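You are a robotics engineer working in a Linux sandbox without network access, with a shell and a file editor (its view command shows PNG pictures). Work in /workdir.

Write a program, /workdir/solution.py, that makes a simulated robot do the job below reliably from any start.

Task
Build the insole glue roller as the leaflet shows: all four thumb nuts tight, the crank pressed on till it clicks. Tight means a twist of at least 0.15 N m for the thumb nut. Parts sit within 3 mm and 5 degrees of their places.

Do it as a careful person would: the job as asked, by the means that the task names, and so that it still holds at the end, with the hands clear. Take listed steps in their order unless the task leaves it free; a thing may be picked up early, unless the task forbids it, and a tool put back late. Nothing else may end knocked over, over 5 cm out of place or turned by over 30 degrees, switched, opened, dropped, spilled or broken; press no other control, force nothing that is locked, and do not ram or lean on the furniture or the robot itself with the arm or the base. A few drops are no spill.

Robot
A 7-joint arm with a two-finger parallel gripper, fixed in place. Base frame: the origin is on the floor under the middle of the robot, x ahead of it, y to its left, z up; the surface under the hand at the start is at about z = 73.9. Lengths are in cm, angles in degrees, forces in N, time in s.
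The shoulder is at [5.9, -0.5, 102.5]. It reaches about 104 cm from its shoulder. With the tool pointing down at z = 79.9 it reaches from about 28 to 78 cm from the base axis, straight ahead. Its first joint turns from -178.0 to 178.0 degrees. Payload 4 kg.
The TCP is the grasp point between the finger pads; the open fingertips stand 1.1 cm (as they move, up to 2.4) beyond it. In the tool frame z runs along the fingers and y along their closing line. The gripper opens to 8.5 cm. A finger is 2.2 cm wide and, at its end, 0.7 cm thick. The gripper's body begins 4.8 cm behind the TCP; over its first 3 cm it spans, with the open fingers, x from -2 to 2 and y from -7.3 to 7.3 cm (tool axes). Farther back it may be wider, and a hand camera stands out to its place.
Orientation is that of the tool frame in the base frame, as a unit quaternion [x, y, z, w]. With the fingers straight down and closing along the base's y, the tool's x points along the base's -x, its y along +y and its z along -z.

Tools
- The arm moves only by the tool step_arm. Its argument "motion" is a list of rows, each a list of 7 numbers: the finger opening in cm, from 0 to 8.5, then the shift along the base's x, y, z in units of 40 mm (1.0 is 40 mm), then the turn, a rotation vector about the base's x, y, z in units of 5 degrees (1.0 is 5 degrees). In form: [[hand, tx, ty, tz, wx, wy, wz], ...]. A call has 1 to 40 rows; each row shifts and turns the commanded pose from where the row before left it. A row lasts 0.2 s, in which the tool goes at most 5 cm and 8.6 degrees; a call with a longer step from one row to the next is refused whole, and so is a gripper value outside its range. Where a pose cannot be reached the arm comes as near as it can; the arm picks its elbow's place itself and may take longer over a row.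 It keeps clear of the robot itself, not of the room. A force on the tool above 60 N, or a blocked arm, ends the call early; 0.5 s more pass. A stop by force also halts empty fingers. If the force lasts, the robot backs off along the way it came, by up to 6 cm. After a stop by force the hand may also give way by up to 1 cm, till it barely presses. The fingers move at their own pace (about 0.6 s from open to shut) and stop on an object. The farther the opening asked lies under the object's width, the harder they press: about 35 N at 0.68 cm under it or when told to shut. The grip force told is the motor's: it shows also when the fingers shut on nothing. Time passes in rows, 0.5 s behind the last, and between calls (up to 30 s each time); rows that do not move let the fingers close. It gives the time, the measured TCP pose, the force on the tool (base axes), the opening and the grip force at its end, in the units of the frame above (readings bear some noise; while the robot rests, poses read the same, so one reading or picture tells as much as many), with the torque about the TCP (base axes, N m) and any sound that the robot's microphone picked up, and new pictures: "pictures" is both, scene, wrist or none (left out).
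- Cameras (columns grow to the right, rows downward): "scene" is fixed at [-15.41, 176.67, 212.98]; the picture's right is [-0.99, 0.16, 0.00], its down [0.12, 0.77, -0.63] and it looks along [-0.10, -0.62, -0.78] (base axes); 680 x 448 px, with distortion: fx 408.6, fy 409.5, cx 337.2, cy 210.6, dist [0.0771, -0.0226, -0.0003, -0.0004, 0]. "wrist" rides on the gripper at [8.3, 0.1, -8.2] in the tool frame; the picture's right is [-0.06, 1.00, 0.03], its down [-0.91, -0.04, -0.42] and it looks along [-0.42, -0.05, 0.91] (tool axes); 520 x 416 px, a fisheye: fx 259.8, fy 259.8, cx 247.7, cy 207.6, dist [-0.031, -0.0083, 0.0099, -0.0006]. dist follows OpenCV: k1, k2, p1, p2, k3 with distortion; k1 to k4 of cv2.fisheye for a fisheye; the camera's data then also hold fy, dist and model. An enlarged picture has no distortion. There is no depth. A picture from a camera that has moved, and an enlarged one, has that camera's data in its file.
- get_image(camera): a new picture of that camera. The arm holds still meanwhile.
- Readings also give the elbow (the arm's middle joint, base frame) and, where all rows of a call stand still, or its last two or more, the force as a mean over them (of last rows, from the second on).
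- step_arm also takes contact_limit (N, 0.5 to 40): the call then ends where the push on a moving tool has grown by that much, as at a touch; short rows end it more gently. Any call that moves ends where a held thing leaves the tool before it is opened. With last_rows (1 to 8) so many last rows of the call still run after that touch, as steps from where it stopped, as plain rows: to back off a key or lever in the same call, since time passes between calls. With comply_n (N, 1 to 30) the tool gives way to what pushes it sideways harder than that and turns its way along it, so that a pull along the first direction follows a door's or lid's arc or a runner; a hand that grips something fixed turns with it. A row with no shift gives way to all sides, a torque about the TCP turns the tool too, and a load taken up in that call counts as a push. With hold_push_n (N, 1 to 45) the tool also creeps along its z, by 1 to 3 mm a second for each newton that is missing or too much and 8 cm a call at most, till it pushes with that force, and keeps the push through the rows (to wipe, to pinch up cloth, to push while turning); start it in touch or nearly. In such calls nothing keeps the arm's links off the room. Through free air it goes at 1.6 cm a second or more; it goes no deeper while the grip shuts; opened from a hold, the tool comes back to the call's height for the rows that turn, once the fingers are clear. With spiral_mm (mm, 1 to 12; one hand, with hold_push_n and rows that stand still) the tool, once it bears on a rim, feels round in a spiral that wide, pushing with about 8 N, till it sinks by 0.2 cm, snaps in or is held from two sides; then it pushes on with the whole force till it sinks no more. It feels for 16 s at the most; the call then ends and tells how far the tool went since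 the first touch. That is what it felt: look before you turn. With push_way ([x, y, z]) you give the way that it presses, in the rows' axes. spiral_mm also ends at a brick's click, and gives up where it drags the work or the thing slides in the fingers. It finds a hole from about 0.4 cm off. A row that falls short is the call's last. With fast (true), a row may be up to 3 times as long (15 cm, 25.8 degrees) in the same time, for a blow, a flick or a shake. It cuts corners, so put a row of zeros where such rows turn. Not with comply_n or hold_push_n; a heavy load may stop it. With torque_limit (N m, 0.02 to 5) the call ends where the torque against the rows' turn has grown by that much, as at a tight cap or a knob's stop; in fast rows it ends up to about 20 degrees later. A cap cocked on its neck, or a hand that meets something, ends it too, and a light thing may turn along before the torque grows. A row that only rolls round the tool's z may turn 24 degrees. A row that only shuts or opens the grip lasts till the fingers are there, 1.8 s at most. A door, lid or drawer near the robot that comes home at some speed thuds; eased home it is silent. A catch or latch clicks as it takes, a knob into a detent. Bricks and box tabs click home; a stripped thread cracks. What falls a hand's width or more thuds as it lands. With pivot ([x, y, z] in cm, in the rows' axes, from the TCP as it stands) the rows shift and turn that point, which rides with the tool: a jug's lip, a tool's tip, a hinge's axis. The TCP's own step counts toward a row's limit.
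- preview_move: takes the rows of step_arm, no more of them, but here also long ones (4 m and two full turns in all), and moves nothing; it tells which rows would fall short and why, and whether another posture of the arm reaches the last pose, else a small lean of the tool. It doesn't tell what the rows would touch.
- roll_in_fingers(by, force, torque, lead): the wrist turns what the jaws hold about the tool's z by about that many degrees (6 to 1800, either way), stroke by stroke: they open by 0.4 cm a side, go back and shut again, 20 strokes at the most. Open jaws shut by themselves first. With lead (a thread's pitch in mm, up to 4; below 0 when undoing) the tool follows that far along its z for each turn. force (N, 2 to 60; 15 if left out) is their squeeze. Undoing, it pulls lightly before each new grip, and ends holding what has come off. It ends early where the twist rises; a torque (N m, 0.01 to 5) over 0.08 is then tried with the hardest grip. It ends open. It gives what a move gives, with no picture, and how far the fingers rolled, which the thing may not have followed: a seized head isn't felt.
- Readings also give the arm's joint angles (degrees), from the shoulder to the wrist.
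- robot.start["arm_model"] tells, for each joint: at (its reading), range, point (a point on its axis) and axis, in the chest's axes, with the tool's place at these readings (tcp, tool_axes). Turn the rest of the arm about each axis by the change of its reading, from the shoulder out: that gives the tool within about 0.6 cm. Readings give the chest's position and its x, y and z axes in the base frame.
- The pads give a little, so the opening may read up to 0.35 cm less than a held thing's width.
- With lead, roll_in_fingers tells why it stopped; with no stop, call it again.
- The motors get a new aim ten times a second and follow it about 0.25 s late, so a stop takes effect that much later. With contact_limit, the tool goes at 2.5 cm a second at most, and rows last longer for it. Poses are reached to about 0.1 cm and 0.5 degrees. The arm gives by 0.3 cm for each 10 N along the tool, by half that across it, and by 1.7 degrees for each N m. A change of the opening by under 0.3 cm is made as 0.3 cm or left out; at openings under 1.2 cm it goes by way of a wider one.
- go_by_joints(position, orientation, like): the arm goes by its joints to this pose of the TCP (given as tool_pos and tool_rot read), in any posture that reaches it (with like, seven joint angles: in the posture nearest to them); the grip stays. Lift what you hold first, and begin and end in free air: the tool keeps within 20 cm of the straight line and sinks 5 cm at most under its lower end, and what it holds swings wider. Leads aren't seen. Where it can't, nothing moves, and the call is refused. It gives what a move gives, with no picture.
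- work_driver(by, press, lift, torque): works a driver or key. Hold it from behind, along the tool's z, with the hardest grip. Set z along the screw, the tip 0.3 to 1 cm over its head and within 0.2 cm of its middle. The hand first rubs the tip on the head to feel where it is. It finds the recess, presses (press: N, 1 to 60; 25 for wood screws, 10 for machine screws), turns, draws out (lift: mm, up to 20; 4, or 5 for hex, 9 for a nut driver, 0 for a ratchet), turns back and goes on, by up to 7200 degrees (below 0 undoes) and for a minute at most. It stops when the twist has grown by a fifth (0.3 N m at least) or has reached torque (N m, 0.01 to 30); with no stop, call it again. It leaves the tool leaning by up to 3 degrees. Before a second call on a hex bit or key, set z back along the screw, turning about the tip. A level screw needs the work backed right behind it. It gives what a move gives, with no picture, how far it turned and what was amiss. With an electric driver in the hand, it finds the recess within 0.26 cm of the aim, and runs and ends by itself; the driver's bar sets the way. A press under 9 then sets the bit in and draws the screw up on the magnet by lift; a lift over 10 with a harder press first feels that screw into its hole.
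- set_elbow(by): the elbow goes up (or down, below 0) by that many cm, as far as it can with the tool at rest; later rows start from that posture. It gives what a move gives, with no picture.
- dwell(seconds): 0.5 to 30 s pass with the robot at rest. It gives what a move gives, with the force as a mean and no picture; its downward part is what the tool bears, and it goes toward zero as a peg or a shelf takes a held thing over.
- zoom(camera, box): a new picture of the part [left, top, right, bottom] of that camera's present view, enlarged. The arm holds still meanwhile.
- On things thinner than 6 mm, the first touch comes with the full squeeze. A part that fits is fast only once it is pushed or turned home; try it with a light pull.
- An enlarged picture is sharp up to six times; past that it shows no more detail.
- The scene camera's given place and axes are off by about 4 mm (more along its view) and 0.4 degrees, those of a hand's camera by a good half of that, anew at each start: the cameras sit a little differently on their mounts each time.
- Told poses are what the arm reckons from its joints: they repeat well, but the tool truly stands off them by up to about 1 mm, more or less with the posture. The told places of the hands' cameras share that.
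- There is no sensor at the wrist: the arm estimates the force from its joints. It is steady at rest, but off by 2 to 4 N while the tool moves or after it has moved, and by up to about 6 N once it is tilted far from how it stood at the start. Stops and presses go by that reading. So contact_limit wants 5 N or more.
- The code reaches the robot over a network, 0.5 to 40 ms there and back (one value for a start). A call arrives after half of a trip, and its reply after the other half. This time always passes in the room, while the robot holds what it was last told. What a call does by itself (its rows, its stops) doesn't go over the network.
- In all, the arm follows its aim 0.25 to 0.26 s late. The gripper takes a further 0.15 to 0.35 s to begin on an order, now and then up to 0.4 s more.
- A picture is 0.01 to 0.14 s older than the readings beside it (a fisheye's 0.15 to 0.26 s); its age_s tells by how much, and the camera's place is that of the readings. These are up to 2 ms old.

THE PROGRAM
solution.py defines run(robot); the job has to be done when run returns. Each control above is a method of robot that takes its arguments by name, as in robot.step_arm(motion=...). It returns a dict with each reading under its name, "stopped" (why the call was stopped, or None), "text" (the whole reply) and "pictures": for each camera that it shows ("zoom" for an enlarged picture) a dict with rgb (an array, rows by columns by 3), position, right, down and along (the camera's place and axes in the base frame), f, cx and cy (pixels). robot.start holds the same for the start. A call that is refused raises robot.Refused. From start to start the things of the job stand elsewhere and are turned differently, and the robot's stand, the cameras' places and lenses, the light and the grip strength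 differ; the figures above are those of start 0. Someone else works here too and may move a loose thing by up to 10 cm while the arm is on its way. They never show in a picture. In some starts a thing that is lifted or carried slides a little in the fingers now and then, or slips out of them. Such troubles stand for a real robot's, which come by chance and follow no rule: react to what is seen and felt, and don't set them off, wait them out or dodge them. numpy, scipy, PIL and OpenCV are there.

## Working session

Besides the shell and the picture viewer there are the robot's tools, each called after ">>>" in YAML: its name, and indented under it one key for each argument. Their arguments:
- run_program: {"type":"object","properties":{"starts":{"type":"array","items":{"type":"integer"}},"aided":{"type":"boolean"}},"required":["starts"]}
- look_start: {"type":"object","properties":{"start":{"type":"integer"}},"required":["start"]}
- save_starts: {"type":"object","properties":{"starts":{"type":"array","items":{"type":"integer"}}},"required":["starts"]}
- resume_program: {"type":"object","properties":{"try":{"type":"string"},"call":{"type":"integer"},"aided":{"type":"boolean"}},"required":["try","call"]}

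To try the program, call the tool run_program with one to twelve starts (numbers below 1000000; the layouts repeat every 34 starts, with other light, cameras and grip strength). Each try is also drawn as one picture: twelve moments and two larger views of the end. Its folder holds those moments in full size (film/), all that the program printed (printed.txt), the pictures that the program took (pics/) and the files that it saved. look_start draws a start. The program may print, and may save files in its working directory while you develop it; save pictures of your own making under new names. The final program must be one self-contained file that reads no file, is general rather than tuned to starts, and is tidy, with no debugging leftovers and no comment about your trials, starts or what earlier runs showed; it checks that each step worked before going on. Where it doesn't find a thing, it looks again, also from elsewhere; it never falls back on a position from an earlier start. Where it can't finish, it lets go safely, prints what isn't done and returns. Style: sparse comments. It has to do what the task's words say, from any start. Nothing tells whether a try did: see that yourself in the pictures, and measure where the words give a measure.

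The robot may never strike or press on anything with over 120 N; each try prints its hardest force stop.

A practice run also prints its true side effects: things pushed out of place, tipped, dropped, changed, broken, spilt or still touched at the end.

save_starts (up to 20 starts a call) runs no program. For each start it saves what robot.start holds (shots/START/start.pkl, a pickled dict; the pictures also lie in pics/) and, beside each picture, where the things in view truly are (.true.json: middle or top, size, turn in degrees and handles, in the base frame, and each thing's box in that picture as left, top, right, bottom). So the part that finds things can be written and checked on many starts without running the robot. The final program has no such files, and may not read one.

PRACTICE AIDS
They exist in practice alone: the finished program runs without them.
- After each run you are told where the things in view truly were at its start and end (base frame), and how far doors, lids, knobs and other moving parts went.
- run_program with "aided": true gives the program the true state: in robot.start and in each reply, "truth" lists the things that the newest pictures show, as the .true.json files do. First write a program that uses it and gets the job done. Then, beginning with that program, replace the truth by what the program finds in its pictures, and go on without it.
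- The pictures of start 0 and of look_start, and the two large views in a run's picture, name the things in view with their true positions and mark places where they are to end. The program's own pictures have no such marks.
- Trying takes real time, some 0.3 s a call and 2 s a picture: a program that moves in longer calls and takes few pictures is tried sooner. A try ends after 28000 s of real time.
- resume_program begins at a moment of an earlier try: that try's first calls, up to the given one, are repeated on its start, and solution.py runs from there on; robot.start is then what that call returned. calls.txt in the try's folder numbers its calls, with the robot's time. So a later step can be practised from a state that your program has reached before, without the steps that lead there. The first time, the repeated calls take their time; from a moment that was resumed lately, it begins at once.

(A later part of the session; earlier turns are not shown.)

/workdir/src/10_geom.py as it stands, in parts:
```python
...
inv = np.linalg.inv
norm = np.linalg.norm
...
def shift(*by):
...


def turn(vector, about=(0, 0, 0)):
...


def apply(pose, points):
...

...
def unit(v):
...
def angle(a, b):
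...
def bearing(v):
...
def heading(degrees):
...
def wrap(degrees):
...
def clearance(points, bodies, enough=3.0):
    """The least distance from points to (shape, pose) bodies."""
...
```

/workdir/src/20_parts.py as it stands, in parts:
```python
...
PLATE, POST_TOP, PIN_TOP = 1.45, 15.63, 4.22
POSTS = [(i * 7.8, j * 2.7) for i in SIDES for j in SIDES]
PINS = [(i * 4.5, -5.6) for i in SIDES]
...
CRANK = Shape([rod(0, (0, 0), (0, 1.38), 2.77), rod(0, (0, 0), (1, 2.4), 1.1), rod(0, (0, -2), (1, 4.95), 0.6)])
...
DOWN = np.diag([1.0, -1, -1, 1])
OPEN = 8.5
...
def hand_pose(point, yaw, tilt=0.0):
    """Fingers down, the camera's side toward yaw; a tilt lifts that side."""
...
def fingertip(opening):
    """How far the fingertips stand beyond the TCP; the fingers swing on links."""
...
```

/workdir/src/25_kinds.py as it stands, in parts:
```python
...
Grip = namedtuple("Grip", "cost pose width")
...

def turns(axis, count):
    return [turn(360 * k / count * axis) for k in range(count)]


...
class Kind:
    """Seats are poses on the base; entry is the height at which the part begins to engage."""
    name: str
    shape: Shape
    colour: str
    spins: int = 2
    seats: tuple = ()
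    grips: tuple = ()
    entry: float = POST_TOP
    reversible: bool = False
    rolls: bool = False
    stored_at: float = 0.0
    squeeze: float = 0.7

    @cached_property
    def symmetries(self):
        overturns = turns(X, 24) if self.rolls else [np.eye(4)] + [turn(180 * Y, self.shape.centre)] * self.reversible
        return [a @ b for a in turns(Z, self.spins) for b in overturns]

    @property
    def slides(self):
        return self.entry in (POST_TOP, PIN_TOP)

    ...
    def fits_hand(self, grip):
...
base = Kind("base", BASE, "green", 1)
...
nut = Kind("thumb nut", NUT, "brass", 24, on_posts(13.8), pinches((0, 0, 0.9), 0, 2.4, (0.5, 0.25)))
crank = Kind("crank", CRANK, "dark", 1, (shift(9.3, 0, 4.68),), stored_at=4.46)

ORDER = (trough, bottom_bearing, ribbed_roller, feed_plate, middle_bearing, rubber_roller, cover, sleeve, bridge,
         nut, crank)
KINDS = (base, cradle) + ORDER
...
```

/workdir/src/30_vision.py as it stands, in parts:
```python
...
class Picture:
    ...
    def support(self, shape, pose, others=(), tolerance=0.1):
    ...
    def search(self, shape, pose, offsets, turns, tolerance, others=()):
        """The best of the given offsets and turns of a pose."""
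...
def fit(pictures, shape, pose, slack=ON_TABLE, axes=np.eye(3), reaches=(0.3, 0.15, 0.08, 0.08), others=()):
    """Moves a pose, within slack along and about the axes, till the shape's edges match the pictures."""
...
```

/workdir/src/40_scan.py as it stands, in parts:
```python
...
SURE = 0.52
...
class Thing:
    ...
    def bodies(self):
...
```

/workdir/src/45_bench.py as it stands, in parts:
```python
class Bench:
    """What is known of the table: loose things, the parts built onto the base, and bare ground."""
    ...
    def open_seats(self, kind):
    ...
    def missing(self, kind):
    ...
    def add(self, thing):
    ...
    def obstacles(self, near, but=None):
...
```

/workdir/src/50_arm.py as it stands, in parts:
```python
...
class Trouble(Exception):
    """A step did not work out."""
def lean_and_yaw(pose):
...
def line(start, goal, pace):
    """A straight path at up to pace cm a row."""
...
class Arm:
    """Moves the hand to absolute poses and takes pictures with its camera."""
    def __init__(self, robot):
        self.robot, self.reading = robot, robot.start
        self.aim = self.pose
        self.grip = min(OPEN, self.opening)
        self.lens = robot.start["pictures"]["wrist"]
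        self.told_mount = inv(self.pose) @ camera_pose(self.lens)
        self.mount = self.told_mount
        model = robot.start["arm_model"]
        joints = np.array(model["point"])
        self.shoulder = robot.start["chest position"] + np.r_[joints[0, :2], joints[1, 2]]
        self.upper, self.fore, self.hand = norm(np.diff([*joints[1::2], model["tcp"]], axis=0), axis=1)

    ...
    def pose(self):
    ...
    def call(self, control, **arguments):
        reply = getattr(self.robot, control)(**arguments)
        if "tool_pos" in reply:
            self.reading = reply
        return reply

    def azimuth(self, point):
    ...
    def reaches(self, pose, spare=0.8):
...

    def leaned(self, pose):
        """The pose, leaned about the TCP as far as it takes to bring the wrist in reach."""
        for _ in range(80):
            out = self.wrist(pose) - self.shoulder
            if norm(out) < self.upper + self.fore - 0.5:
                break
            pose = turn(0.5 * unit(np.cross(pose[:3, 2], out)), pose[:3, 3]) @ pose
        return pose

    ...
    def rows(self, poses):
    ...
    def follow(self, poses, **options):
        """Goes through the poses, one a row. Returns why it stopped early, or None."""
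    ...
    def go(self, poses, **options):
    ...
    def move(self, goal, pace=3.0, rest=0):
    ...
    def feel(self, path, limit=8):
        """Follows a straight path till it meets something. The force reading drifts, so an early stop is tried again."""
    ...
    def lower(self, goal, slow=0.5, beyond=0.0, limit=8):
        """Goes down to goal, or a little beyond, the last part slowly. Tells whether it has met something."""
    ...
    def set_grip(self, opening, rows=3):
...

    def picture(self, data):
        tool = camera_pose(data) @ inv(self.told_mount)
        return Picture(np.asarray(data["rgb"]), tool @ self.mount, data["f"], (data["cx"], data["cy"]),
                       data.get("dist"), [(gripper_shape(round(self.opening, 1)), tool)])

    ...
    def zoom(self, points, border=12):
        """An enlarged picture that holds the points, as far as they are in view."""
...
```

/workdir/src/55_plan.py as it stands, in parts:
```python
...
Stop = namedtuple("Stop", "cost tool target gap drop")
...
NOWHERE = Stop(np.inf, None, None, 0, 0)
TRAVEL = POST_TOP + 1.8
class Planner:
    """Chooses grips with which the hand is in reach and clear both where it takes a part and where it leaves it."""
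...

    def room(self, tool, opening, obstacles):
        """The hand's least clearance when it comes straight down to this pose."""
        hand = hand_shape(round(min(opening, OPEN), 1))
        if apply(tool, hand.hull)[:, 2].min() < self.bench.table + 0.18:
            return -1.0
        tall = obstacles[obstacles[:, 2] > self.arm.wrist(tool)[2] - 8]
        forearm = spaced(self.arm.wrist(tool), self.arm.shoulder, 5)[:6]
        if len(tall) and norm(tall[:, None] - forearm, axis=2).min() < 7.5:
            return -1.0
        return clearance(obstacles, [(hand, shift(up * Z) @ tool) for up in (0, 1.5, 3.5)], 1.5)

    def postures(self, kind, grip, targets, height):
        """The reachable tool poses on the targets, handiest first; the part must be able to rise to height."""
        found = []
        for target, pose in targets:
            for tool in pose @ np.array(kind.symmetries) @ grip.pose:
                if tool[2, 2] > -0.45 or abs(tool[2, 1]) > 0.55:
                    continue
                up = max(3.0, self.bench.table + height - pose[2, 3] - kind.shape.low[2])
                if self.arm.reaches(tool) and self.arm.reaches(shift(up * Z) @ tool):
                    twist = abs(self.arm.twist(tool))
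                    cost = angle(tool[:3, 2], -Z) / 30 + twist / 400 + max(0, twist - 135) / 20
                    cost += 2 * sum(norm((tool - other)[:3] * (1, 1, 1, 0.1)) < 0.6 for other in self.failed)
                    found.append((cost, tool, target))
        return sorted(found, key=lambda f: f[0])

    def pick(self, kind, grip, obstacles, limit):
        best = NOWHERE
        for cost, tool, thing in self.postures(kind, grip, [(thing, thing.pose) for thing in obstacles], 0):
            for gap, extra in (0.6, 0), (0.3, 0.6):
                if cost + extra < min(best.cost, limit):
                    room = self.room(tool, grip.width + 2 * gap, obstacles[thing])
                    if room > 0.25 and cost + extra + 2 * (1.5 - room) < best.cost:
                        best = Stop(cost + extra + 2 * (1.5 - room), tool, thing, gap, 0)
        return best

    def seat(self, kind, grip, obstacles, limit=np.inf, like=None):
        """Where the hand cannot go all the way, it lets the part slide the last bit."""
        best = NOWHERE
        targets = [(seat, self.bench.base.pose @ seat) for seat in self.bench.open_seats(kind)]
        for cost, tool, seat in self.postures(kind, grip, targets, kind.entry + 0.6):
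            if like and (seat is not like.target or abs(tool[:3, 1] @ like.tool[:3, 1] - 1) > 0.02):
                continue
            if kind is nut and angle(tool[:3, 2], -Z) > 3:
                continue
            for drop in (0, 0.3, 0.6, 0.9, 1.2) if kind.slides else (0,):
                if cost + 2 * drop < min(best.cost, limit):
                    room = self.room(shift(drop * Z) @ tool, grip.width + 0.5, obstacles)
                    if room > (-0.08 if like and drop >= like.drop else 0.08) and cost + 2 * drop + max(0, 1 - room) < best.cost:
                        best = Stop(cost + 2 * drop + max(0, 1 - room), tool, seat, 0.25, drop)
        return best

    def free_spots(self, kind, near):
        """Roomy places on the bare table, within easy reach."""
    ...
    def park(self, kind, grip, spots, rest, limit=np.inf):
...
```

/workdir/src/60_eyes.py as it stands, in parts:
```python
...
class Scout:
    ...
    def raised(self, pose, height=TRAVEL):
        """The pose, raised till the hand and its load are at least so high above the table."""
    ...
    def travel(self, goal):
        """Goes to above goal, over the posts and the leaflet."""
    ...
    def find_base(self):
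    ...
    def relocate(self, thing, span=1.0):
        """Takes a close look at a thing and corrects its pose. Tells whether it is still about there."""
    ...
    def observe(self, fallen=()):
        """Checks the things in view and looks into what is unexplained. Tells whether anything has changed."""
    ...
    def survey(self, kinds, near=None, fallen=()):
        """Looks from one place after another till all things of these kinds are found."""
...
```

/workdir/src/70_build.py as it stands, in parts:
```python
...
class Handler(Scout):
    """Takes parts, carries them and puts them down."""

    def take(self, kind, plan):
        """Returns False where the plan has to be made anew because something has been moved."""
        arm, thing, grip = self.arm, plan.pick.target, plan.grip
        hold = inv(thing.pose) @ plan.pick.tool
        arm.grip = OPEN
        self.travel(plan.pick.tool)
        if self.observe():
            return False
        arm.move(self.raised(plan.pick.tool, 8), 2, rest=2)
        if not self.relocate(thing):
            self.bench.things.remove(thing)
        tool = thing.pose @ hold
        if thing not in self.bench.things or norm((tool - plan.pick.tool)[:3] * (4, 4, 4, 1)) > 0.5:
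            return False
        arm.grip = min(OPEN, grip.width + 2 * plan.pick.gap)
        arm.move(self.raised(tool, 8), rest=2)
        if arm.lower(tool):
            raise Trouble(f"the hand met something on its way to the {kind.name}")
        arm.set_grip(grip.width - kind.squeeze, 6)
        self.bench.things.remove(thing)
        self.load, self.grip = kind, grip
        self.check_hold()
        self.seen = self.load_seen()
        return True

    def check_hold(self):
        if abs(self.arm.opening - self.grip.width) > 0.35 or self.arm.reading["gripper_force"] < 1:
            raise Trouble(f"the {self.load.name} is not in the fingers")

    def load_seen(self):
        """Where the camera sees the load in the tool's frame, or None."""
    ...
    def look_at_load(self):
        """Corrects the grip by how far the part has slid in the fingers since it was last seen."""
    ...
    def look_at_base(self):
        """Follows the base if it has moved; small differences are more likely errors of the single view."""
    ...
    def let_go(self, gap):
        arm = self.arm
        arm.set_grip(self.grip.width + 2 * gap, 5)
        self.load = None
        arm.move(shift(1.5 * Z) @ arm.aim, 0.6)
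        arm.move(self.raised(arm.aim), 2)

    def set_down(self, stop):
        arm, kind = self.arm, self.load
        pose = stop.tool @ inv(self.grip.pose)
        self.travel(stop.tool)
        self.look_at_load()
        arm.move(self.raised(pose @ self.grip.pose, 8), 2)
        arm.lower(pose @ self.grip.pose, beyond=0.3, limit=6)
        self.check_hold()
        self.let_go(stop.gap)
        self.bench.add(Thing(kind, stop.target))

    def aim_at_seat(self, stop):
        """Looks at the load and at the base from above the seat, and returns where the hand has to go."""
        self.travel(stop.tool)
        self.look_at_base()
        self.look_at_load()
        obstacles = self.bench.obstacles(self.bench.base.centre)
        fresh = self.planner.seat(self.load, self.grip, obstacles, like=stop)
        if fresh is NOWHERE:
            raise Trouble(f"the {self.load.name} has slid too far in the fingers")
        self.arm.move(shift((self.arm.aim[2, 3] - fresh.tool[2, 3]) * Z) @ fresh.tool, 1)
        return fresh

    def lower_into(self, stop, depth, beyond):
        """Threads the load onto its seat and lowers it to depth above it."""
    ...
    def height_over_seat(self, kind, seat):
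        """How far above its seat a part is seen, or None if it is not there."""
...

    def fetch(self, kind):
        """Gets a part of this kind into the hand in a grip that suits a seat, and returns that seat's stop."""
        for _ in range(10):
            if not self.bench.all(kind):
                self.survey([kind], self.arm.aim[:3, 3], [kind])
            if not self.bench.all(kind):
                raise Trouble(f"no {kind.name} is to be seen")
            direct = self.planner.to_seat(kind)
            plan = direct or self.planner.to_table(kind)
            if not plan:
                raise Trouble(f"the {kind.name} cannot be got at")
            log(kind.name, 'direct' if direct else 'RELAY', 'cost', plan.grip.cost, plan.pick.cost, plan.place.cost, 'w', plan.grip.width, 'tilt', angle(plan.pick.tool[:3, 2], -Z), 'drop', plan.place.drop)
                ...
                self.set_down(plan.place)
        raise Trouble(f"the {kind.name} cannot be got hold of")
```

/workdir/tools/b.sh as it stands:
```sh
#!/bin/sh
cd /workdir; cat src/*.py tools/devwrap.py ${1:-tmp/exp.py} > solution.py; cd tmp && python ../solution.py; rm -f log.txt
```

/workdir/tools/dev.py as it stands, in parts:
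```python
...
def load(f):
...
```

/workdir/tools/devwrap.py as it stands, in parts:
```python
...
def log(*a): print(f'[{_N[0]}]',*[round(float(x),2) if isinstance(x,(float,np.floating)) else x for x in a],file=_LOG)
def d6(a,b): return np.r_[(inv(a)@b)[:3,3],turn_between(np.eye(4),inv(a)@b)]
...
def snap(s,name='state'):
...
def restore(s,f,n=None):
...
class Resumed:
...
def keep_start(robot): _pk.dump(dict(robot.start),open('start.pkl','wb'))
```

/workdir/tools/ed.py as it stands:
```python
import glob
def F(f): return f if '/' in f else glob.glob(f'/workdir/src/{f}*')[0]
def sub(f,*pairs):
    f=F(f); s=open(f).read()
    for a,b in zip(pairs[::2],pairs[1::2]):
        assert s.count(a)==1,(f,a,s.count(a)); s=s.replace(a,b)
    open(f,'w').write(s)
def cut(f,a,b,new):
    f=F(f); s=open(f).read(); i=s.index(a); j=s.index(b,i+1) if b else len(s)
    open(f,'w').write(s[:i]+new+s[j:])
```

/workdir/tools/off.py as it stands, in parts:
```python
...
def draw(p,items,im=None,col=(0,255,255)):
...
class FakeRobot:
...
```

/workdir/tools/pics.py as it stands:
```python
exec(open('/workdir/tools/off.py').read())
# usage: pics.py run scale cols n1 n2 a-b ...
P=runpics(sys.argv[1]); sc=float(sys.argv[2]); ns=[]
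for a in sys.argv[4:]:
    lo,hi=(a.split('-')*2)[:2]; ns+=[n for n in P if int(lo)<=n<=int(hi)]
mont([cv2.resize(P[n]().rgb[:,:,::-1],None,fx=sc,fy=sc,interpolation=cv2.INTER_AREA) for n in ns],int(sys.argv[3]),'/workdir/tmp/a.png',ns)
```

```bash
cd /workdir
PYTHONPATH=tools python - <<'E'
from ed import *
sub('25','def turns(axis, count):','''def crank_grips():
    """On the hub the pads stand just before the wheel, so that they push it; the rim is the second choice."""
    grips = []
    for roll, lean, flip in itertools.product(range(-60, 61, 15), range(-40, 61, 10), (0, 180)):
        cost, hand = abs(roll) / 40 + abs(lean) / 60, turn(flip * Z) @ DOWN
        hub = shift(1.5, 0, -0.5 * heading(2 * lean)[0]) @ turn(lean * Y) @ shift(1.1, 0, fingertip(2.2))
        rim = shift(0.9, 0, 0) @ turn(lean * Y) @ shift(0, 0, fingertip(5.5) - 0.6)
        grips += [Grip(cost, turn(roll * X) @ hub @ hand, 2.2)] * (lean >= 0)
        grips += [Grip(cost + 3, turn(roll * X) @ rim @ hand, 5.5)]
    return grips


def turns(axis, count):''','(shift(9.3, 0, 4.68),), stored_at=4.46)','(shift(9.3, 0, 4.68),), crank_grips(), 0.0, stored_at=4.46, squeeze=2.0)')
E
cat > tmp/t_reach.py <<'E'
exec(open('/workdir/tools/off.py').read())
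import json
def layout(s):
    th=[t for n in ('scene','wrist') for t in json.load(open(f'/workdir/shots/{s}/pics/000_{n}.true.json'))['things']]
    t=[t for t in th if 'base' in t['name']][0]; tab=t['foot_top_z'][0]
    b=Bench(tab); b.add(Thing(base,shift(*t['centre'][:2],tab)@turn(t['yaw']*Z)@shift(0,1.45,0))); return b,Arm(FakeRobot(s)),th
if __name__=='__main__':
  for s in range(34):
    b,a,_=layout(s); pl=Planner(a,b); B=b.base.pose; tl=[]
    for seat in nut.seats:
        c=(B@seat)[:3,3]+.9*Z
        tl.append([next(t for t in range(60) if a.reaches(shift(up*Z)@hand_pose(c,a.azimuth(c),t)@shift(0,0,.5-fingertip(2.4)),.5)) for up in (0.8,2.3)])
    b.built=[(k,x) for k in ORDER[:-1] for x in k.seats]; ob=b.obstacles(B[:3,3]); ok=[]
    for g in sorted(crank.grips,key=lambda g:g.cost):
        tool=B@crank.seats[0]@g.pose
        if a.reaches(tool) and a.reaches(shift(2.3*B[:3,0])@tool) and crank.fits_hand(g) and pl.room(tool,g.width+.6,ob)>.3:
            z=g.pose[:3,2]; ok.append((g.width,round(np.degrees(np.arctan2(z[1],-z[2]))),round(np.degrees(np.arcsin(-z[0]))),'o' if g.pose[0,0]>0 else 'i'))
    print(s,round(norm((B[:3,3]-a.shoulder)[:2])),round(wrap(bearing(B[:3,0])-a.azimuth(B[:3,3]))),[t for t in tl if t[1]],len(ok),*[' '.join(map(str,o))+';' for o in ok[:3]])
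E
python tmp/t_reach.py
```

```text
0 51 -171 [] 33 2.2 0 0 i; 2.2 0 20 o; 2.2 0 20 i;
1 62 -176 [] 96 2.2 0 0 i; 2.2 0 20 o; 2.2 0 20 i;
2 58 -118 [] 122 2.2 0 0 i; 2.2 0 20 o; 2.2 0 20 i;
3 52 -88 [] 90 2.2 0 0 i; 2.2 0 20 o; 2.2 0 20 i;
4 56 -24 [] 4 2.2 0 0 i; 2.2 30 0 i; 5.5 45 10 o;
5 48 -68 [] 70 2.2 0 0 i; 2.2 0 20 o; 2.2 0 20 i;
6 53 -94 [] 92 2.2 0 0 i; 2.2 0 20 o; 2.2 0 20 i;
7 41 -89 [] 108 2.2 0 0 i; 2.2 0 20 o; 2.2 0 20 i;
8 48 -76 [] 82 2.2 0 0 i; 2.2 0 20 o; 2.2 0 20 i;
9 56 -110 [] 118 2.2 0 0 i; 2.2 0 20 o; 2.2 0 20 i;
10 67 -85 [[0, 1]] 38 2.2 0 0 i; 2.2 15 20 o; 2.2 30 0 i;
11 54 -60 [] 36 2.2 0 0 i; 2.2 0 20 o; 2.2 0 20 i;
12 52 -107 [] 116 2.2 0 0 i; 2.2 0 20 o; 2.2 0 20 i;
13 58 -121 [] 126 2.2 0 0 i; 2.2 0 20 o; 2.2 0 20 i;
14 55 90 [] 87 2.2 0 0 i; 2.2 0 20 o; 2.2 0 20 i;
15 52 -108 [] 118 2.2 0 0 i; 2.2 0 20 o; 2.2 0 20 i;
16 47 -99 [] 108 2.2 0 0 i; 2.2 0 20 o; 2.2 0 20 i;
17 60 -141 [] 118 2.2 0 0 i; 2.2 0 20 o; 2.2 0 20 i;
18 46 -102 [] 114 2.2 0 0 i; 2.2 0 20 o; 2.2 0 20 i;
19 55 12 [] 4 2.2 0 0 i; 2.2 -30 0 i; 5.5 -45 10 o;
20 53 -103 [] 110 2.2 0 0 i; 2.2 0 20 o; 2.2 0 20 i;
21 70 -88 [[5, 6], [6, 7]] 33 2.2 0 0 i; 2.2 15 20 o; 2.2 30 0 i;
22 56 -39 [] 7 2.2 0 0 i; 2.2 30 0 i; 2.2 30 20 o;
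23 64 -80 [] 36 2.2 0 0 i; 2.2 15 20 o; 2.2 30 0 i;
24 55 154 [] 80 2.2 0 0 i; 2.2 0 20 o; 2.2 0 20 i;
25 49 -19 [] 9 2.2 0 0 i; 2.2 15 20 o; 2.2 -30 0 i;
26 57 43 [] 7 2.2 0 0 i; 2.2 -30 0 i; 2.2 -30 20 o;
27 44 -178 [] 10 2.2 0 0 i; 2.2 -30 0 i; 2.2 30 0 i;
28 51 -106 [] 116 2.2 0 0 i; 2.2 0 20 o; 2.2 0 20 i;
29 58 59 [] 22 2.2 0 0 i; 2.2 -15 20 o; 2.2 -30 0 i;
30 61 -19 [] 1 2.2 30 0 i;
31 49 14 [] 6 2.2 0 0 i; 2.2 -30 0 i; 2.2 30 0 i;
32 59 -14 [] 1 2.2 30 0 i;
33 62 -68 [] 20 2.2 0 0 i; 2.2 15 20 o; 2.2 30 0 i;
```

```bash
cd /workdir && PYTHONPATH=tools python - <<'E'
from ed import *
sub('25','    squeeze: float = 0.7\n','    squeeze: float = 0.7\n    draw: float = 0.0\n','squeeze=2.0)','squeeze=2.0,\n             draw=2.3)',
'''entry is the height at which the part begins to engage."""''','''entry is the height at which the part begins to engage; draw is how far it
    has to go along its own x to come free."""''')
sub('55','''    def room(self, tool, opening, obstacles):
        """The hand's least clearance when it comes straight down to this pose."""''','''    def room(self, tool, opening, obstacles, draw=0 * X):
        """The hand's least clearance when it comes straight down, and then in against draw, to this pose."""''',
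'''        return clearance(obstacles, [(hand, shift(up * Z) @ tool) for up in (0, 1.5, 3.5)], 1.5)''',
'''        way = [self.arm.leaned(shift(draw + up * Z) @ tool) for up in (range(0, 15, 2) if draw.any() else (1.5, 3.5))]
        return clearance(obstacles, [(hand, pose) for pose in [tool] + way], 1.5)''',
'''abs(tool[2, 1]) > 0.55:
                    continue
                up = max(3.0, self.bench.table + height - pose[2, 3] - kind.shape.low[2])
                if self.arm.reaches(tool) and self.arm.reaches(shift(up * Z) @ tool):''','''abs(tool[2, 1]) > (0.8 if kind.draw else 0.55):
                    continue
                up = max(3.0, self.bench.table + height - pose[2, 3] - kind.shape.low[2])
                free = shift(kind.draw * pose[:3, 0] if kind.draw else up * Z) @ tool
                if self.arm.reaches(tool) and self.arm.reaches(free):''',
'grip.width + 2 * gap, obstacles[thing])','grip.width + 2 * gap, obstacles[thing], kind.draw * thing.pose[:3, 0])',
'''grip.width + 0.5, obstacles)
                    if room > (-0.08 if like and drop >= like.drop else 0.08) and cost + 2 * drop + max(0, 1 - room) < best.cost:
                        best = Stop(cost + 2 * drop + max(0, 1 - room), tool, seat, 0.25, drop)''',
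'''grip.width + 0.5, obstacles, draw)
                    total = cost + 2 * drop + max(0, 1 - room)
                    if room > (-0.08 if like and drop >= like.drop else 0.08) and total < best.cost:
                        best = Stop(total, tool, seat, 0.25, drop)''',
'''        best = NOWHERE
        targets = [(seat''','''        best, draw = NOWHERE, kind.draw * self.bench.base.pose[:3, 0]
        targets = [(seat''')
cut('70','    def take(','    def check_hold','''    def take(self, kind, plan):
        """Returns False where the plan has to be made anew because something has been moved."""
        arm, thing, grip = self.arm, plan.pick.target, plan.grip
        hold, back = inv(thing.pose) @ plan.pick.tool, shift(kind.draw * thing.pose[:3, 0])
        arm.grip = OPEN
        self.travel(back @ plan.pick.tool)
        if self.observe():
            return False
        arm.move(self.raised(back @ plan.pick.tool, 8), 2, rest=2)
        if not self.relocate(thing):
            self.bench.things.remove(thing)
        tool = thing.pose @ hold
        if thing not in self.bench.things or norm((tool - plan.pick.tool)[:3] * (4, 4, 4, 1)) > 0.5:
            return False
        arm.grip = min(OPEN, grip.width + 2 * plan.pick.gap)
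        arm.move(self.raised(back @ tool, 8), rest=2)
        if arm.lower(back @ tool) or (kind.draw and arm.feel(line(arm.aim, tool, 0.3))):
            raise Trouble(f"the hand met something on its way to the {kind.name}")
        arm.set_grip(grip.width - kind.squeeze, 6)
        self.bench.things.remove(thing)
        self.load, self.grip = kind, grip
        self.check_hold()
        self.seen = self.load_seen()
        if kind.draw and arm.feel(line(arm.aim, back @ tool, 0.3), 15):
            raise Trouble(f"the {kind.name} does not come off its peg")
        return True

''')
sub('70','''        self.travel(stop.tool)
        self.look_at_base()''','''        back = shift(self.load.draw * self.bench.base.pose[:3, 0])
        self.travel(back @ stop.tool)
        self.look_at_base()''','''        self.arm.move(shift((self.arm.aim[2, 3] - fresh.tool[2, 3]) * Z) @ fresh.tool, 1)''','''        self.arm.move(self.raised(back @ fresh.tool), 1)''',
'''    def fetch(self''','''    def screw_on(self, stop):
        arm = self.arm
        stop = self.lower_into(stop, NUT_FREE, 0.1)
        for _ in range(4):
            reply = arm.call("roll_in_fingers", by=1800, force=15, torque=0.3, lead=PITCH_MM)
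            arm.aim, arm.grip = arm.pose, arm.opening
            log('  rolled', reply['fingers rolled'], reply['strokes'], reply['stopped'], arm.pose[:3, 3] - stop.tool[:3, 3])
            self.height_over_seat(nut, stop.target)
            if reply["stopped"]:
                break
        self.let_go(0.7)
        self.bench.built.append((nut, stop.target))

    def fetch(self''')
sub('20','POSTS = [','NUT_FREE, PITCH_MM = 0.75, 1.25\nPOSTS = [')
E
cat > tmp/exp.py <<'E'
def tr(a,name):
    r=a.robot.get_image(camera='wrist'); _N[0]+=1
    return [(t['centre'],t.get('yaw'),t['size'],t['tilt']) for t in r['truth'] if name in t['name']]
def run(robot):
    s=Handler(Resumed(robot,'014_start0')); restore(s,'/workdir/runs/014_start0/state.pkl',360); a=s.arm
    seat=min(nut.seats,key=lambda x:norm((s.bench.base.pose@x)[:3,3]-a.pose[:3,3]))
    s.let_go(.7); s.bench.built.append((nut,seat))
    for i in range(3): s.screw_on(s.fetch(nut)); snap(s); log('SNAP',a.reading['time_s'])
    stop=s.fetch(crank); snap(s); log('SNAP',tr(a,'crank')); a.zoom(apply(a.pose@inv(s.grip.pose),CRANK.hull),80)
    stop=s.aim_at_seat(stop); ax=s.bench.base.pose[:3,0]
    log(a.lower(shift(2.3*ax)@stop.tool)); snap(s); log('SNAP',tr(a,'crank'),tr(a,'ribbed')); s.look_at_load()
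    log(a.feel(line(a.aim,stop.tool,.16)),d6(stop.tool,a.pose),a.force); s.look_at_load(); snap(s); log('SNAP')
    for f in 20,45:
        r=a.call('step_arm',motion=a.rows([a.aim]*11),hold_push_n=f,spiral_mm=3,push_way=(-ax).tolist()); a.aim=a.pose; log(r['stopped'],[k for k in r][12:],d6(stop.tool,a.pose),a.force,tr(a,'crank'),tr(a,'ribbed'),tr(a,'base')); s.look_at_load()
    a.set_grip(3.4,5); s.load=None; a.move(shift(2.3*ax)@stop.tool,.5); a.move(s.raised(a.aim),2,2); a.zoom(s.bench.base.hull); log(tr(a,'crank'))
E
sh tools/b.sh
```

```text
(no output)
```

>>> resume_program:
  try: "014_start0"
  call: 360
  aided: true

```text
start 0: the program ran to its end; ended at 1621 s after 107 calls; force stops 0; side effects: none; picture: runs/017_start0/film.png
truly, at the start (base frame, cm): glue roller base middle [56.6, -3.3, 81.7], turned -176.0 degrees; glue trough middle [40.8, 12.4, 75.0], turned -51.0 degrees; bottom bearing middle [34.2, 0.0, 75.5], turned 177.0 degrees; bottom bearing middle [46.5, -46.6, 75.5], turned 95.0 degrees; ribbed roller middle [56.7, 27.4, 76.9], turned 176.0 degrees; feed plate middle [42.0, -2.6, 76.9], turned -90.0 degrees; middle bearing middle [77.7, -25.2, 76.1], turned -19.0 degrees; middle bearing middle [45.4, -19.9, 76.1], turned 43.0 degrees; rubber roller middle [64.5, 28.0, 76.9], turned -4.0 degrees; bearing cover middle [57.0, -39.4, 74.7], turned -131.0 degrees; bearing cover middle [52.3, -19.0, 74.7], turned -16.0 degrees; buffer sleeve middle [65.1, -27.8, 74.9], turned 56.0 degrees; buffer sleeve middle [72.8, -14.9, 74.9], turned 66.0 degrees; buffer sleeve middle [40.8, -26.3, 74.9], turned -174.0 degrees; buffer sleeve middle [71.5, -40.9, 74.9], turned 152.0 degrees; top bridge middle [42.5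, 31.1, 74.4], turned -139.0 degrees
truly, at the end (base frame, cm): glue roller base middle [56.6, -3.3, 81.7], turned -176.0 degrees; glue trough middle [56.7, -4.7, 76.6], turned 4.0 degrees; bottom bearing middle [64.5, -4.3, 77.1], turned -176.0 degrees; bottom bearing middle [48.8, -5.2, 77.1], turned 3.0 degrees; ribbed roller middle [55.8, -4.8, 78.6], turned 93.0 degrees; feed plate middle [56.3, 0.4, 78.5], turned -176.0 degrees; middle bearing middle [64.5, -4.3, 80.9], turned 4.0 degrees; middle bearing middle [48.8, -5.2, 80.9], turned 4.0 degrees; rubber roller middle [56.5, -4.8, 83.1], turned -86.0 degrees; bearing cover middle [48.8, -5.2, 83.9], turned -176.0 degrees; bearing cover middle [64.5, -4.3, 83.9], turned 4.0 degrees; buffer sleeve middle [64.3, -1.6, 85.7], turned 116.0 degrees; buffer sleeve middle [64.7, -7.0, 85.7], turned -145.0 degrees; top bridge middle [56.7, -4.8, 87.2], turned -177.0 degrees; thumb nut middle [49.0, -8.0, 88.5], turned 104.0 degrees; thumb nut middle [64.6, -7.0, 88.5], turned -58.0 degrees
```

```bash
cd /workdir; cat runs/017_start0/log.txt | cut -c1-420; grep -n "hold_push\|sound" runs/017_start0/trace.txt | cut -c1-16,130-700; python tools/pics.py 017_start0 0.55 5 430-470
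```

```text
[363] thumb nut direct cost 0.0 0.02 0.57 w 2.4 tilt 0.0 drop 0
[371]   inhand [-0.02 -0.03 -0.01] [-0.19 -1.5   0.  ] [1.02 0.96] 2.44 34.1
[373]   base [0.07 0.07 0.13]
[374]   inhand [ 0.01 -0.   -0.04] [-0.11 -1.39 -0.  ] [1.01 0.95] 2.44 34.1
[376]   left 0.85 want 0.75 entry 1.83 [-1.1 -1.8  3.8]
[377]   rolled 880.0 6 None [-0.1   0.01  0.5 ]
[378]   seen [ 0.01  0.02  0.42 -0.  ] [1.01 0.96]
[379]   rolled 900.0 6 None [-0.08 -0.    0.29]
[380]   seen [ 0.01  0.01  0.14 -0.  ] [1.01 0.96]
[381]   rolled 373.0 5 the twist at the wrist rose to the torque asked for [-0.08 -0.02  0.16]
[382]   seen [ 0.01  0.02  0.15 -0.  ] [1.02 0.97]
[385] SNAP 1140.5
[385] thumb nut direct cost 0.0 0.05 0.58 w 2.4 tilt 0.0 drop 0
[393]   inhand [ 0.02 -0.01  0.02] [-0.11 -1.54 -0.  ] [1.03 0.97] 2.41 34.2
[395]   base [ 0.03 -0.03  0.05]
[396]   inhand [ 0.   -0.02  0.04] [-0.17 -1.65  0.  ] [1.02 0.96] 2.41 34.3
[398]   left 0.85 want 0.75 entry 1.83 [-2.   0.   5.6]
[399]   rolled 930.0 6 None [-0.06 -0.01  0.6 ]
[400]   seen [0.01 0.   0.42 0.  ] [1.02 0.97]
[401]   rolled 900.0 6 None [-0.04  0.1   0.25]
[402]   seen [0.02 0.01 0.08 0.  ] [1.02 0.97]
[403]   rolled 328.0 4 the twist at the wrist rose to the torque asked for [-0.01  0.07  0.2 ]
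[404]   seen [ 0.02 -0.01  0.    0.  ] [1.02 0.97]
[407] SNAP 1345.4
[407] thumb nut direct cost 1.2 0.0 0.57 w 2.4 tilt 0.0 drop 0
[415]   inhand [-0.07 -0.01 -0.01] [-0.02 -1.32  0.  ] [1.04 0.98] 2.32 27.4
[417]   base [0.04 0.04 0.11]
[418]   inhand [-0.09 -0.01 -0.01] [-0.01 -1.61  0.  ] [1.03 0.97] 2.32 26.6
[420]   left 0.82 want 0.75 entry 1.83 [ 1.1 -0.9  0. ]
[421]   rolled 880.0 6 None [ 0.5  -0.28  0.55]
[422]   seen [0.01 0.01 0.45 0.  ] [1.01 0.96]
[423]   rolled 900.0 6 None [ 0.45 -0.25  0.19]
[424]   seen [0.01 0.01 0.14 0.  ] [0.99 0.94]
[425]   rolled 373.0 5 the twist at the wrist rose to the torque asked for [ 0.47 -0.27  0.03]
[426]   seen [ 0.02  0.03  0.1  -0.  ] [1.02 0.97]
[429] SNAP 1558.6
[429] crank direct cost 0.33 1.22 0.9 w 2.2 tilt 20.0 drop 0
[439]   inhand [ 0.01  0.03 -0.12] [ 0.02 -0.34 -0.27] [0.96 0.9 ] 2.29 35.1
[441] SNAP [([48.4, -40.5, 78.5], -9.0, [5.6, 5.6, 5.0], 90)]
[444]   base [ 0.1  -0.02 -0.01]
[445]   inhand [-0.06  0.02 -0.11] [-0.06 -0.46 -0.24] [0.93 0.87] 2.29 34.9
[445]   SLID [ 0.05 -0.   -0.13] -0.0
[447] False
[449] SNAP [([42.6, -5.7, 78.8], -90.0, [5.6, 5.6, 5.0], 90)] [([55.5, -4.9, 78.6], 94.0, [4.4, 4.4, 19.9], 90)]
[450]   inhand [-0.07  0.03  0.04] [-0.11 -0.4  -0.28] [0.96 0.89] 2.29 35.1
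[450]   SLID [-0.04  0.    0.12] 0.0
[451] False [ 0.    0.04 -0.06  0.14 -0.05  0.01] [-1.5 -0.1 -2. ]
[452]   inhand [ 0.15  0.09 -0.43] [-0.29  2.17 -0.  ] [0.26 0.17] 2.29 34.6
[452] SNAP
[456] stopped in row 8: it sank and bears again, or is held from two sides; the commanded pose is now the measured one ["joints allow a turn about the tool's z of", 'the tool went since the first touch', 'chest position', 'chest axes', 'heard', 'stopped in row 8', 'truth', 'pictures'] [ 0.3  -0.06  0.1   0.11 -1.69  0.48] [-2.6 -0.4 -1.2] [([45.1, -5.5, 78.6], -86.0, [5.6, 5.6, 5.0], 90)] [([55.8, -4.8, 78.6], 93.0, 
[457]   inhand [-1.28  0.04 -1.38] [-0.06  3.31  0.01] [0.06 0.09] 2.29 35.0
[461] stopped in row 10: it sank and bears again, or is held from two sides; the commanded pose is now the measured one ["joints allow a turn about the tool's z of", 'the tool went since the first touch', 'chest position', 'chest axes', 'stopped in row 10', 'truth', 'pictures'] [  0.91  -0.1    0.     0.99 -15.38   0.8 ] [-3.6 -0.8 -0.6] [([45.1, -5.4, 78.6], -86.0, [5.6, 5.6, 5.0], 90)] [([55.8, -4.8, 78.6], 93.0, [
[462]   inhand [-1.11 -0.03 -1.38] [ 0.09  2.8  -0.02] [0.06 0.12] 2.29 34.6
[467] []
58:453 step_arm 12]} 1603.8 [44.43, -5.51, 79.97] [-2.6, -0.4, -1.2] [0.02, -0.09, -0.03] 2.29 35.0 [-20.6, 29.3, -10.6, 134.0, -11.0, -0.5, 26.4] mean force: [-10.42, -2.32, 0.17] | the tool went since the first touch: [0.17, 0.07, 0.01] | heard: snap | stopped in row 8: it sank and bears again, or is held from two sides; the commanded pose is now the measured one
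59:458 step_arm 12]} 1613.8 [44.97, -5.43, 80.27] [-3.6, -0.8, -0.6] [-0.01, -0.1, 0.02] 2.29 34.6 [-7.9, 31.0, 2.6, 119.8, -8.0, 25.2, 20.4] mean force: [-13.2, -1.83, 0.38] | the tool went since the first touch: [0.54, 0.07, 0.29] | stopped in row 10: it sank and bears again, or is held from two sides; the commanded pose is now the measured one
```

View /workdir/tmp/a.png

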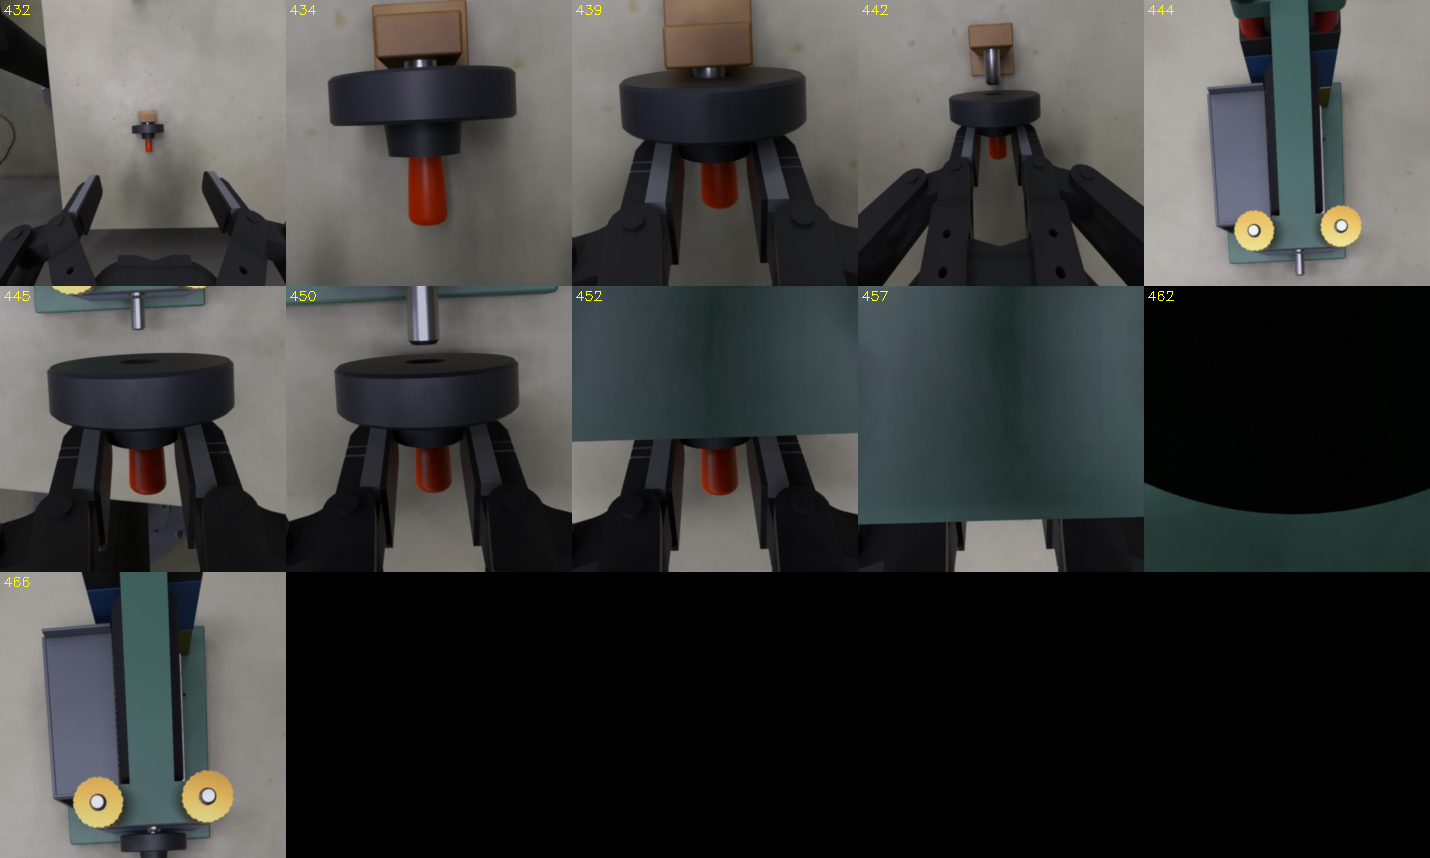

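```bash
cd /workdir
PYTHONPATH=tools python - <<'E'
from ed import *
sub('50','''        self.robot, self.reading = robot, robot.start
''','''        self.robot, self.reading, self.heard = robot, robot.start, ""
''','''            self.reading = reply
''','''            self.reading = reply
        self.heard += str(reply.get("heard", ""))
''','''    def leaned(self, pose):
        """The pose, leaned about the TCP as far as it takes to bring the wrist in reach."""''','''    def leaned(self, pose, pivot=0.0):
        """The pose, leaned about a point on the tool's axis as far as it takes to bring the wrist in reach."""''',
'unit(np.cross(pose[:3, 2], out)), pose[:3, 3]) @ pose','unit(np.cross(pose[:3, 2], out)), apply(pose, pivot * Z)) @ pose',
'''    def picture(self, data):''','''    def roll(self, by, torque):
        """Turns a nut between the fingers. Tells whether the twist has risen to torque."""
        reply = self.call("roll_in_fingers", by=by, force=15, torque=torque, lead=float(np.sign(by)) * PITCH_MM)
        self.aim, self.grip = self.pose, min(OPEN, self.opening)
        log('  rolled', reply.get('fingers rolled'), reply.get('strokes'), reply['stopped'], self.opening)
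        return "rose to the torque" in (reply["stopped"] or "")

    def picture(self, data):''')
sub('55','''            if kind is nut and angle(tool[:3, 2], -Z) > 3:
                continue
''','')
cut('70','    def aim_at_seat','    def fetch(self','')
sub('70','''        raise Trouble(f"the {kind.name} cannot be got hold of")
''','''        raise Trouble(f"the {kind.name} cannot be got hold of")

    def free_hand(self):
        """After trouble: puts down what the fingers still hold, or else opens them, and lifts the hand."""
        arm, kind = self.arm, self.load
        arm.aim = arm.pose
        if kind and self.holds():
            arm.move(self.raised(arm.aim), 1)
            spots = self.planner.free_spots(kind, arm.aim[:3, 3])
            stops = (self.planner.park(kind, self.grip, spots, rest) for rest in kind.rests)
            stop = next((stop for stop in stops if stop is not NOWHERE), None)
            if not stop:
                raise Trouble(f"there is no place to put the {kind.name} down")
            self.set_down(stop)
        else:
            self.let_go(0.4)
''','''    def check_hold(self):
        if abs(self.arm.opening - self.grip.width) > 0.35 or self.arm.reading["gripper_force"] < 1:
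''','''    def holds(self):
        return abs(self.arm.opening - self.grip.width) < 0.35 and self.arm.reading["gripper_force"] > 1

    def check_hold(self):
        if not self.holds():
''','arm.set_grip(self.grip.width + 2 * gap, 5)','arm.set_grip(max(arm.opening, self.grip.width if self.load else 0) + 2 * gap, 5)')
open('src/80_main.py','w').write('''# ---------------------------------------------------------------- building

class Builder(Handler):
    """Puts the parts onto the base."""

    def aim_at_seat(self, stop):
        """Looks at the load and at the base from above the seat, and returns where the hand has to go."""
        back = shift(self.load.draw * self.bench.base.pose[:3, 0])
        self.travel(back @ stop.tool)
        self.look_at_base()
        self.look_at_load()
        obstacles = self.bench.obstacles(self.bench.base.centre)
        fresh = self.planner.seat(self.load, self.grip, obstacles, like=stop)
        if fresh is NOWHERE:
            raise Trouble(f"the {self.load.name} has slid too far in the fingers")
        self.arm.move(self.raised(back @ fresh.tool), 1)
        return fresh

    def lower_into(self, stop, least=0.0):
        """Threads the load onto its seat and lowers it as far as the hand can go."""
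        arm, kind = self.arm, self.load
        entry = kind.entry - stop.target[2, 3] - kind.shape.low[2]
        for nudge in 0 * X, 0 * X, X, -X, Y, -Y:
            stop = self.aim_at_seat(stop)
            tool, depth = shift(0.13 * unit((stop.tool[:3, :3] @ nudge) * (X + Y))) @ stop.tool, max(stop.drop, least)
            heights = [entry + 0.4, max(entry - 0.5, depth), depth + 0.5, depth or -0.25]
            path = [arm.aim]
            for height, pace in zip(heights, (0.5, 0.16, 0.5, 0.16)):
                if tool[2, 3] + height < path[-1][2, 3]:
                    path += line(path[-1], shift(height * Z) @ tool, pace)
            arm.feel(path)
            left = arm.pose[2, 3] - tool[2, 3]
            log('  left', left, 'want', depth, 'entry', entry, arm.force)
            self.check_hold()
            if left < depth + 0.4 or (kind.slides and left < min(entry - 0.8, 1.6)):
                return stop
            arm.move(self.raised(arm.aim), 1)
        raise Trouble(f"the {kind.name} does not go onto its seat")

    def off_seat(self, kind, seat):
        """How far short of its seat a part is seen, or None if it is not there."""
        pose, others = self.bench.base.pose @ seat, self.bench.bodies(self.bench.base.centre, 3)
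        way, axes = X if kind.draw else Z, pose[:3, :3]
        picture = self.arm.zoom(apply(pose, kind.shape.hull), 25)
        near = picture.search(kind.shape, pose, np.outer(np.arange(0, 3.1, 0.1), axes @ way), [0 * Z], 0.15, others)[1]
        poses = [fit([picture], kind.shape, start, (*(0.02 + 0.3 * way), 0, 0, 0.3), axes, others=others)
                 for start in (pose, near)]
        scores = [picture.support(kind.shape, found, others, 0.15) + 0.05 * (found is poses[0]) for found in poses]
        log('  seen', d6(pose, poses[np.argmax(scores)])[[0, 1, 2, 5]], np.array(scores))
        return (inv(pose) @ poses[np.argmax(scores)])[:3, 3] @ way if max(scores) > SURE else None

    def put_on(self, stop):
        kind = self.load
        stop = self.lower_into(stop)
        self.let_go(stop.gap)
        self.arm.set_grip(OPEN, 4)
        off = self.off_seat(kind, stop.target)
        if off is None:
            raise Trouble(f"the {kind.name} is not on its seat")
        if off > 0.45:
            self.bench.add(Thing(kind, shift(off * Z) @ self.bench.base.pose @ stop.target))
            raise Trouble(f"the {kind.name} has stuck above its seat")

    def screw_on(self, stop):
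        """Sets the nut on its post, takes it anew along the post's axis and runs it down tight."""
        arm = self.arm
        stop = self.lower_into(stop, NUT_FREE)
        arm.set_grip(self.grip.width + 1, 5)
        self.load = None
        reach = fingertip(self.grip.width) - 0.45
        middle = apply(self.bench.base.pose @ stop.target, (NUT_FREE + 0.9 + reach) * Z)
        arm.move(arm.leaned(hand_pose(middle, lean_and_yaw(arm.aim)[1]), reach), 0.5, rest=1)
        torque = 2 * TIGHT
        for _ in range(9):
            tight, off = arm.roll(1800, torque), self.off_seat(nut, stop.target)
            if off is None:
                raise Trouble("the thumb nut is not on its post")
            if tight and off < 0.3:
                return self.let_go(0.2)
            if tight:
                arm.roll(-270, torque)
            elif off < 0.05:
                torque = max(0.85 * torque, 1.3 * TIGHT)
        raise Trouble("a thumb nut does not get tight")

    def press_on(self, stop):
        """Slips the crank onto the shaft and pushes, step by step, till it clicks."""
        arm, axis = self.arm, self.bench.base.pose[:3, 0]
        back = shift(crank.draw * axis)
        for nudge in 0 * Z, Z, -Z, np.cross(Z, axis), np.cross(axis, Z):
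            stop = self.aim_at_seat(stop)
            tool, arm.heard = shift(0.13 * nudge) @ stop.tool, ""
            if not arm.lower(back @ tool):
                arm.feel(line(arm.aim, tool, 0.16))
                self.check_hold()
                log('  in', d6(tool, arm.pose), arm.force)
                if (arm.pose - tool)[:3, 3] @ axis < 1.1 and self.push_till_click(-axis):
                    break
                arm.move(back @ tool, 0.3)
            self.check_hold()
        else:
            raise Trouble("the crank does not click onto the shaft")
        arm.move(shift(ROLLER_PLAY * axis) @ arm.pose, 0.2, rest=2)
        arm.set_grip(self.grip.width + 0.8, 5)
        self.load = None
        arm.move(back @ tool, 0.5)
        arm.move(self.raised(arm.aim), 1.5, rest=2)
        self.off_seat(crank, stop.target)

    def push_till_click(self, way):
        arm = self.arm
        for _ in range(25):
            log('  push', arm.force @ way, (arm.aim - arm.pose)[:3, 3] @ way, arm.pose[:3, 3] @ way, arm.heard)
            if "snap" in arm.heard or "click" in arm.heard:
                return True
            if arm.force @ way < -50 or arm.follow([shift(0.15 * way) @ arm.aim] * 2):
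                break
        return False

    def build_in(self, kind):
        mount = {nut: self.screw_on, crank: self.press_on}.get(kind, self.put_on)
        for tries_left in range(5, -1, -1):
            try:
                stop = self.fetch(kind)
                mount(stop)
                return self.bench.built.append((kind, stop.target))
            except Trouble as trouble:
                log('TROUBLE', trouble)
                if not tries_left:
                    raise
                self.free_hand()

    def build(self):
        self.find_base()
        self.survey(KINDS)
        log('missing', [k.name for k in KINDS if self.bench.missing(k)])
        for kind in ORDER:
            while self.bench.open_seats(kind):
                self.build_in(kind)


def run(robot):
    builder = Builder(robot)
    try:
        builder.build()
        print("The glue roller is built: all four thumb nuts are tight and the crank has clicked on.")
    except (Trouble, robot.Refused) as trouble:
        with suppress(Trouble, robot.Refused):
            builder.free_hand()
        left = ", ".join(f"{len(builder.bench.open_seats(k))} x {k.name}" for k in ORDER if builder.bench.open_seats(k))
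        print(f"Stopped, because {trouble}. Not built in: {left}.")
    with suppress(Trouble, robot.Refused):
        builder.arm.move(builder.raised(builder.arm.aim, TRAVEL + 10))
''')
E
cat >> tools/devwrap.py <<'E'
_bi=Builder.build_in
def _b(self,kind):
    snap(self); log('SNAP',self.arm.reading['time_s']); _bi(self,kind)
Builder.build_in=_b
_run=run
def resume(robot,r,n):
    s=Builder(Resumed(robot,r)); restore(s,f'/workdir/runs/{r}/state.pkl',n); return s
def tr(a,name):
    r=a.robot.get_image(camera='wrist'); _N[0]+=1
    return [(t['centre'],t.get('yaw'),t['tilt']) for t in r['truth'] if name in t['name']]
def run(robot): keep_start(robot); _run(robot)
E
cat > tmp/exp.py <<'E'
def run(robot):
    s=resume(robot,'017_start0',452); a=s.arm; ax=s.bench.base.pose[:3,0]; t0=a.aim
    log(s.push_till_click(-ax),tr(a,'crank'),tr(a,'ribbed')); a.heard=''; p=a.aim
    a.move(shift(.2*ax)@a.pose,.2,2); log(d6(t0,a.pose),a.force,tr(a,'crank'),tr(a,'ribbed'))
    log(s.push_till_click(-ax),d6(t0,a.pose),tr(a,'crank'),tr(a,'ribbed'),tr(a,'base'))
    a.move(shift(.2*ax)@a.pose,.2,2); log(d6(t0,a.pose),a.force,tr(a,'crank'),tr(a,'ribbed'))
E
PYTHONPATH=tools python -c "
from ed import *
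sub('20','NUT_FREE, PITCH_MM = 0.75, 1.25','NUT_FREE, PITCH_MM, TIGHT = 0.75, 1.25, 0.15\nROLLER_PLAY = 0.2')"
sh tools/b.sh
```

```text
(no output)
```

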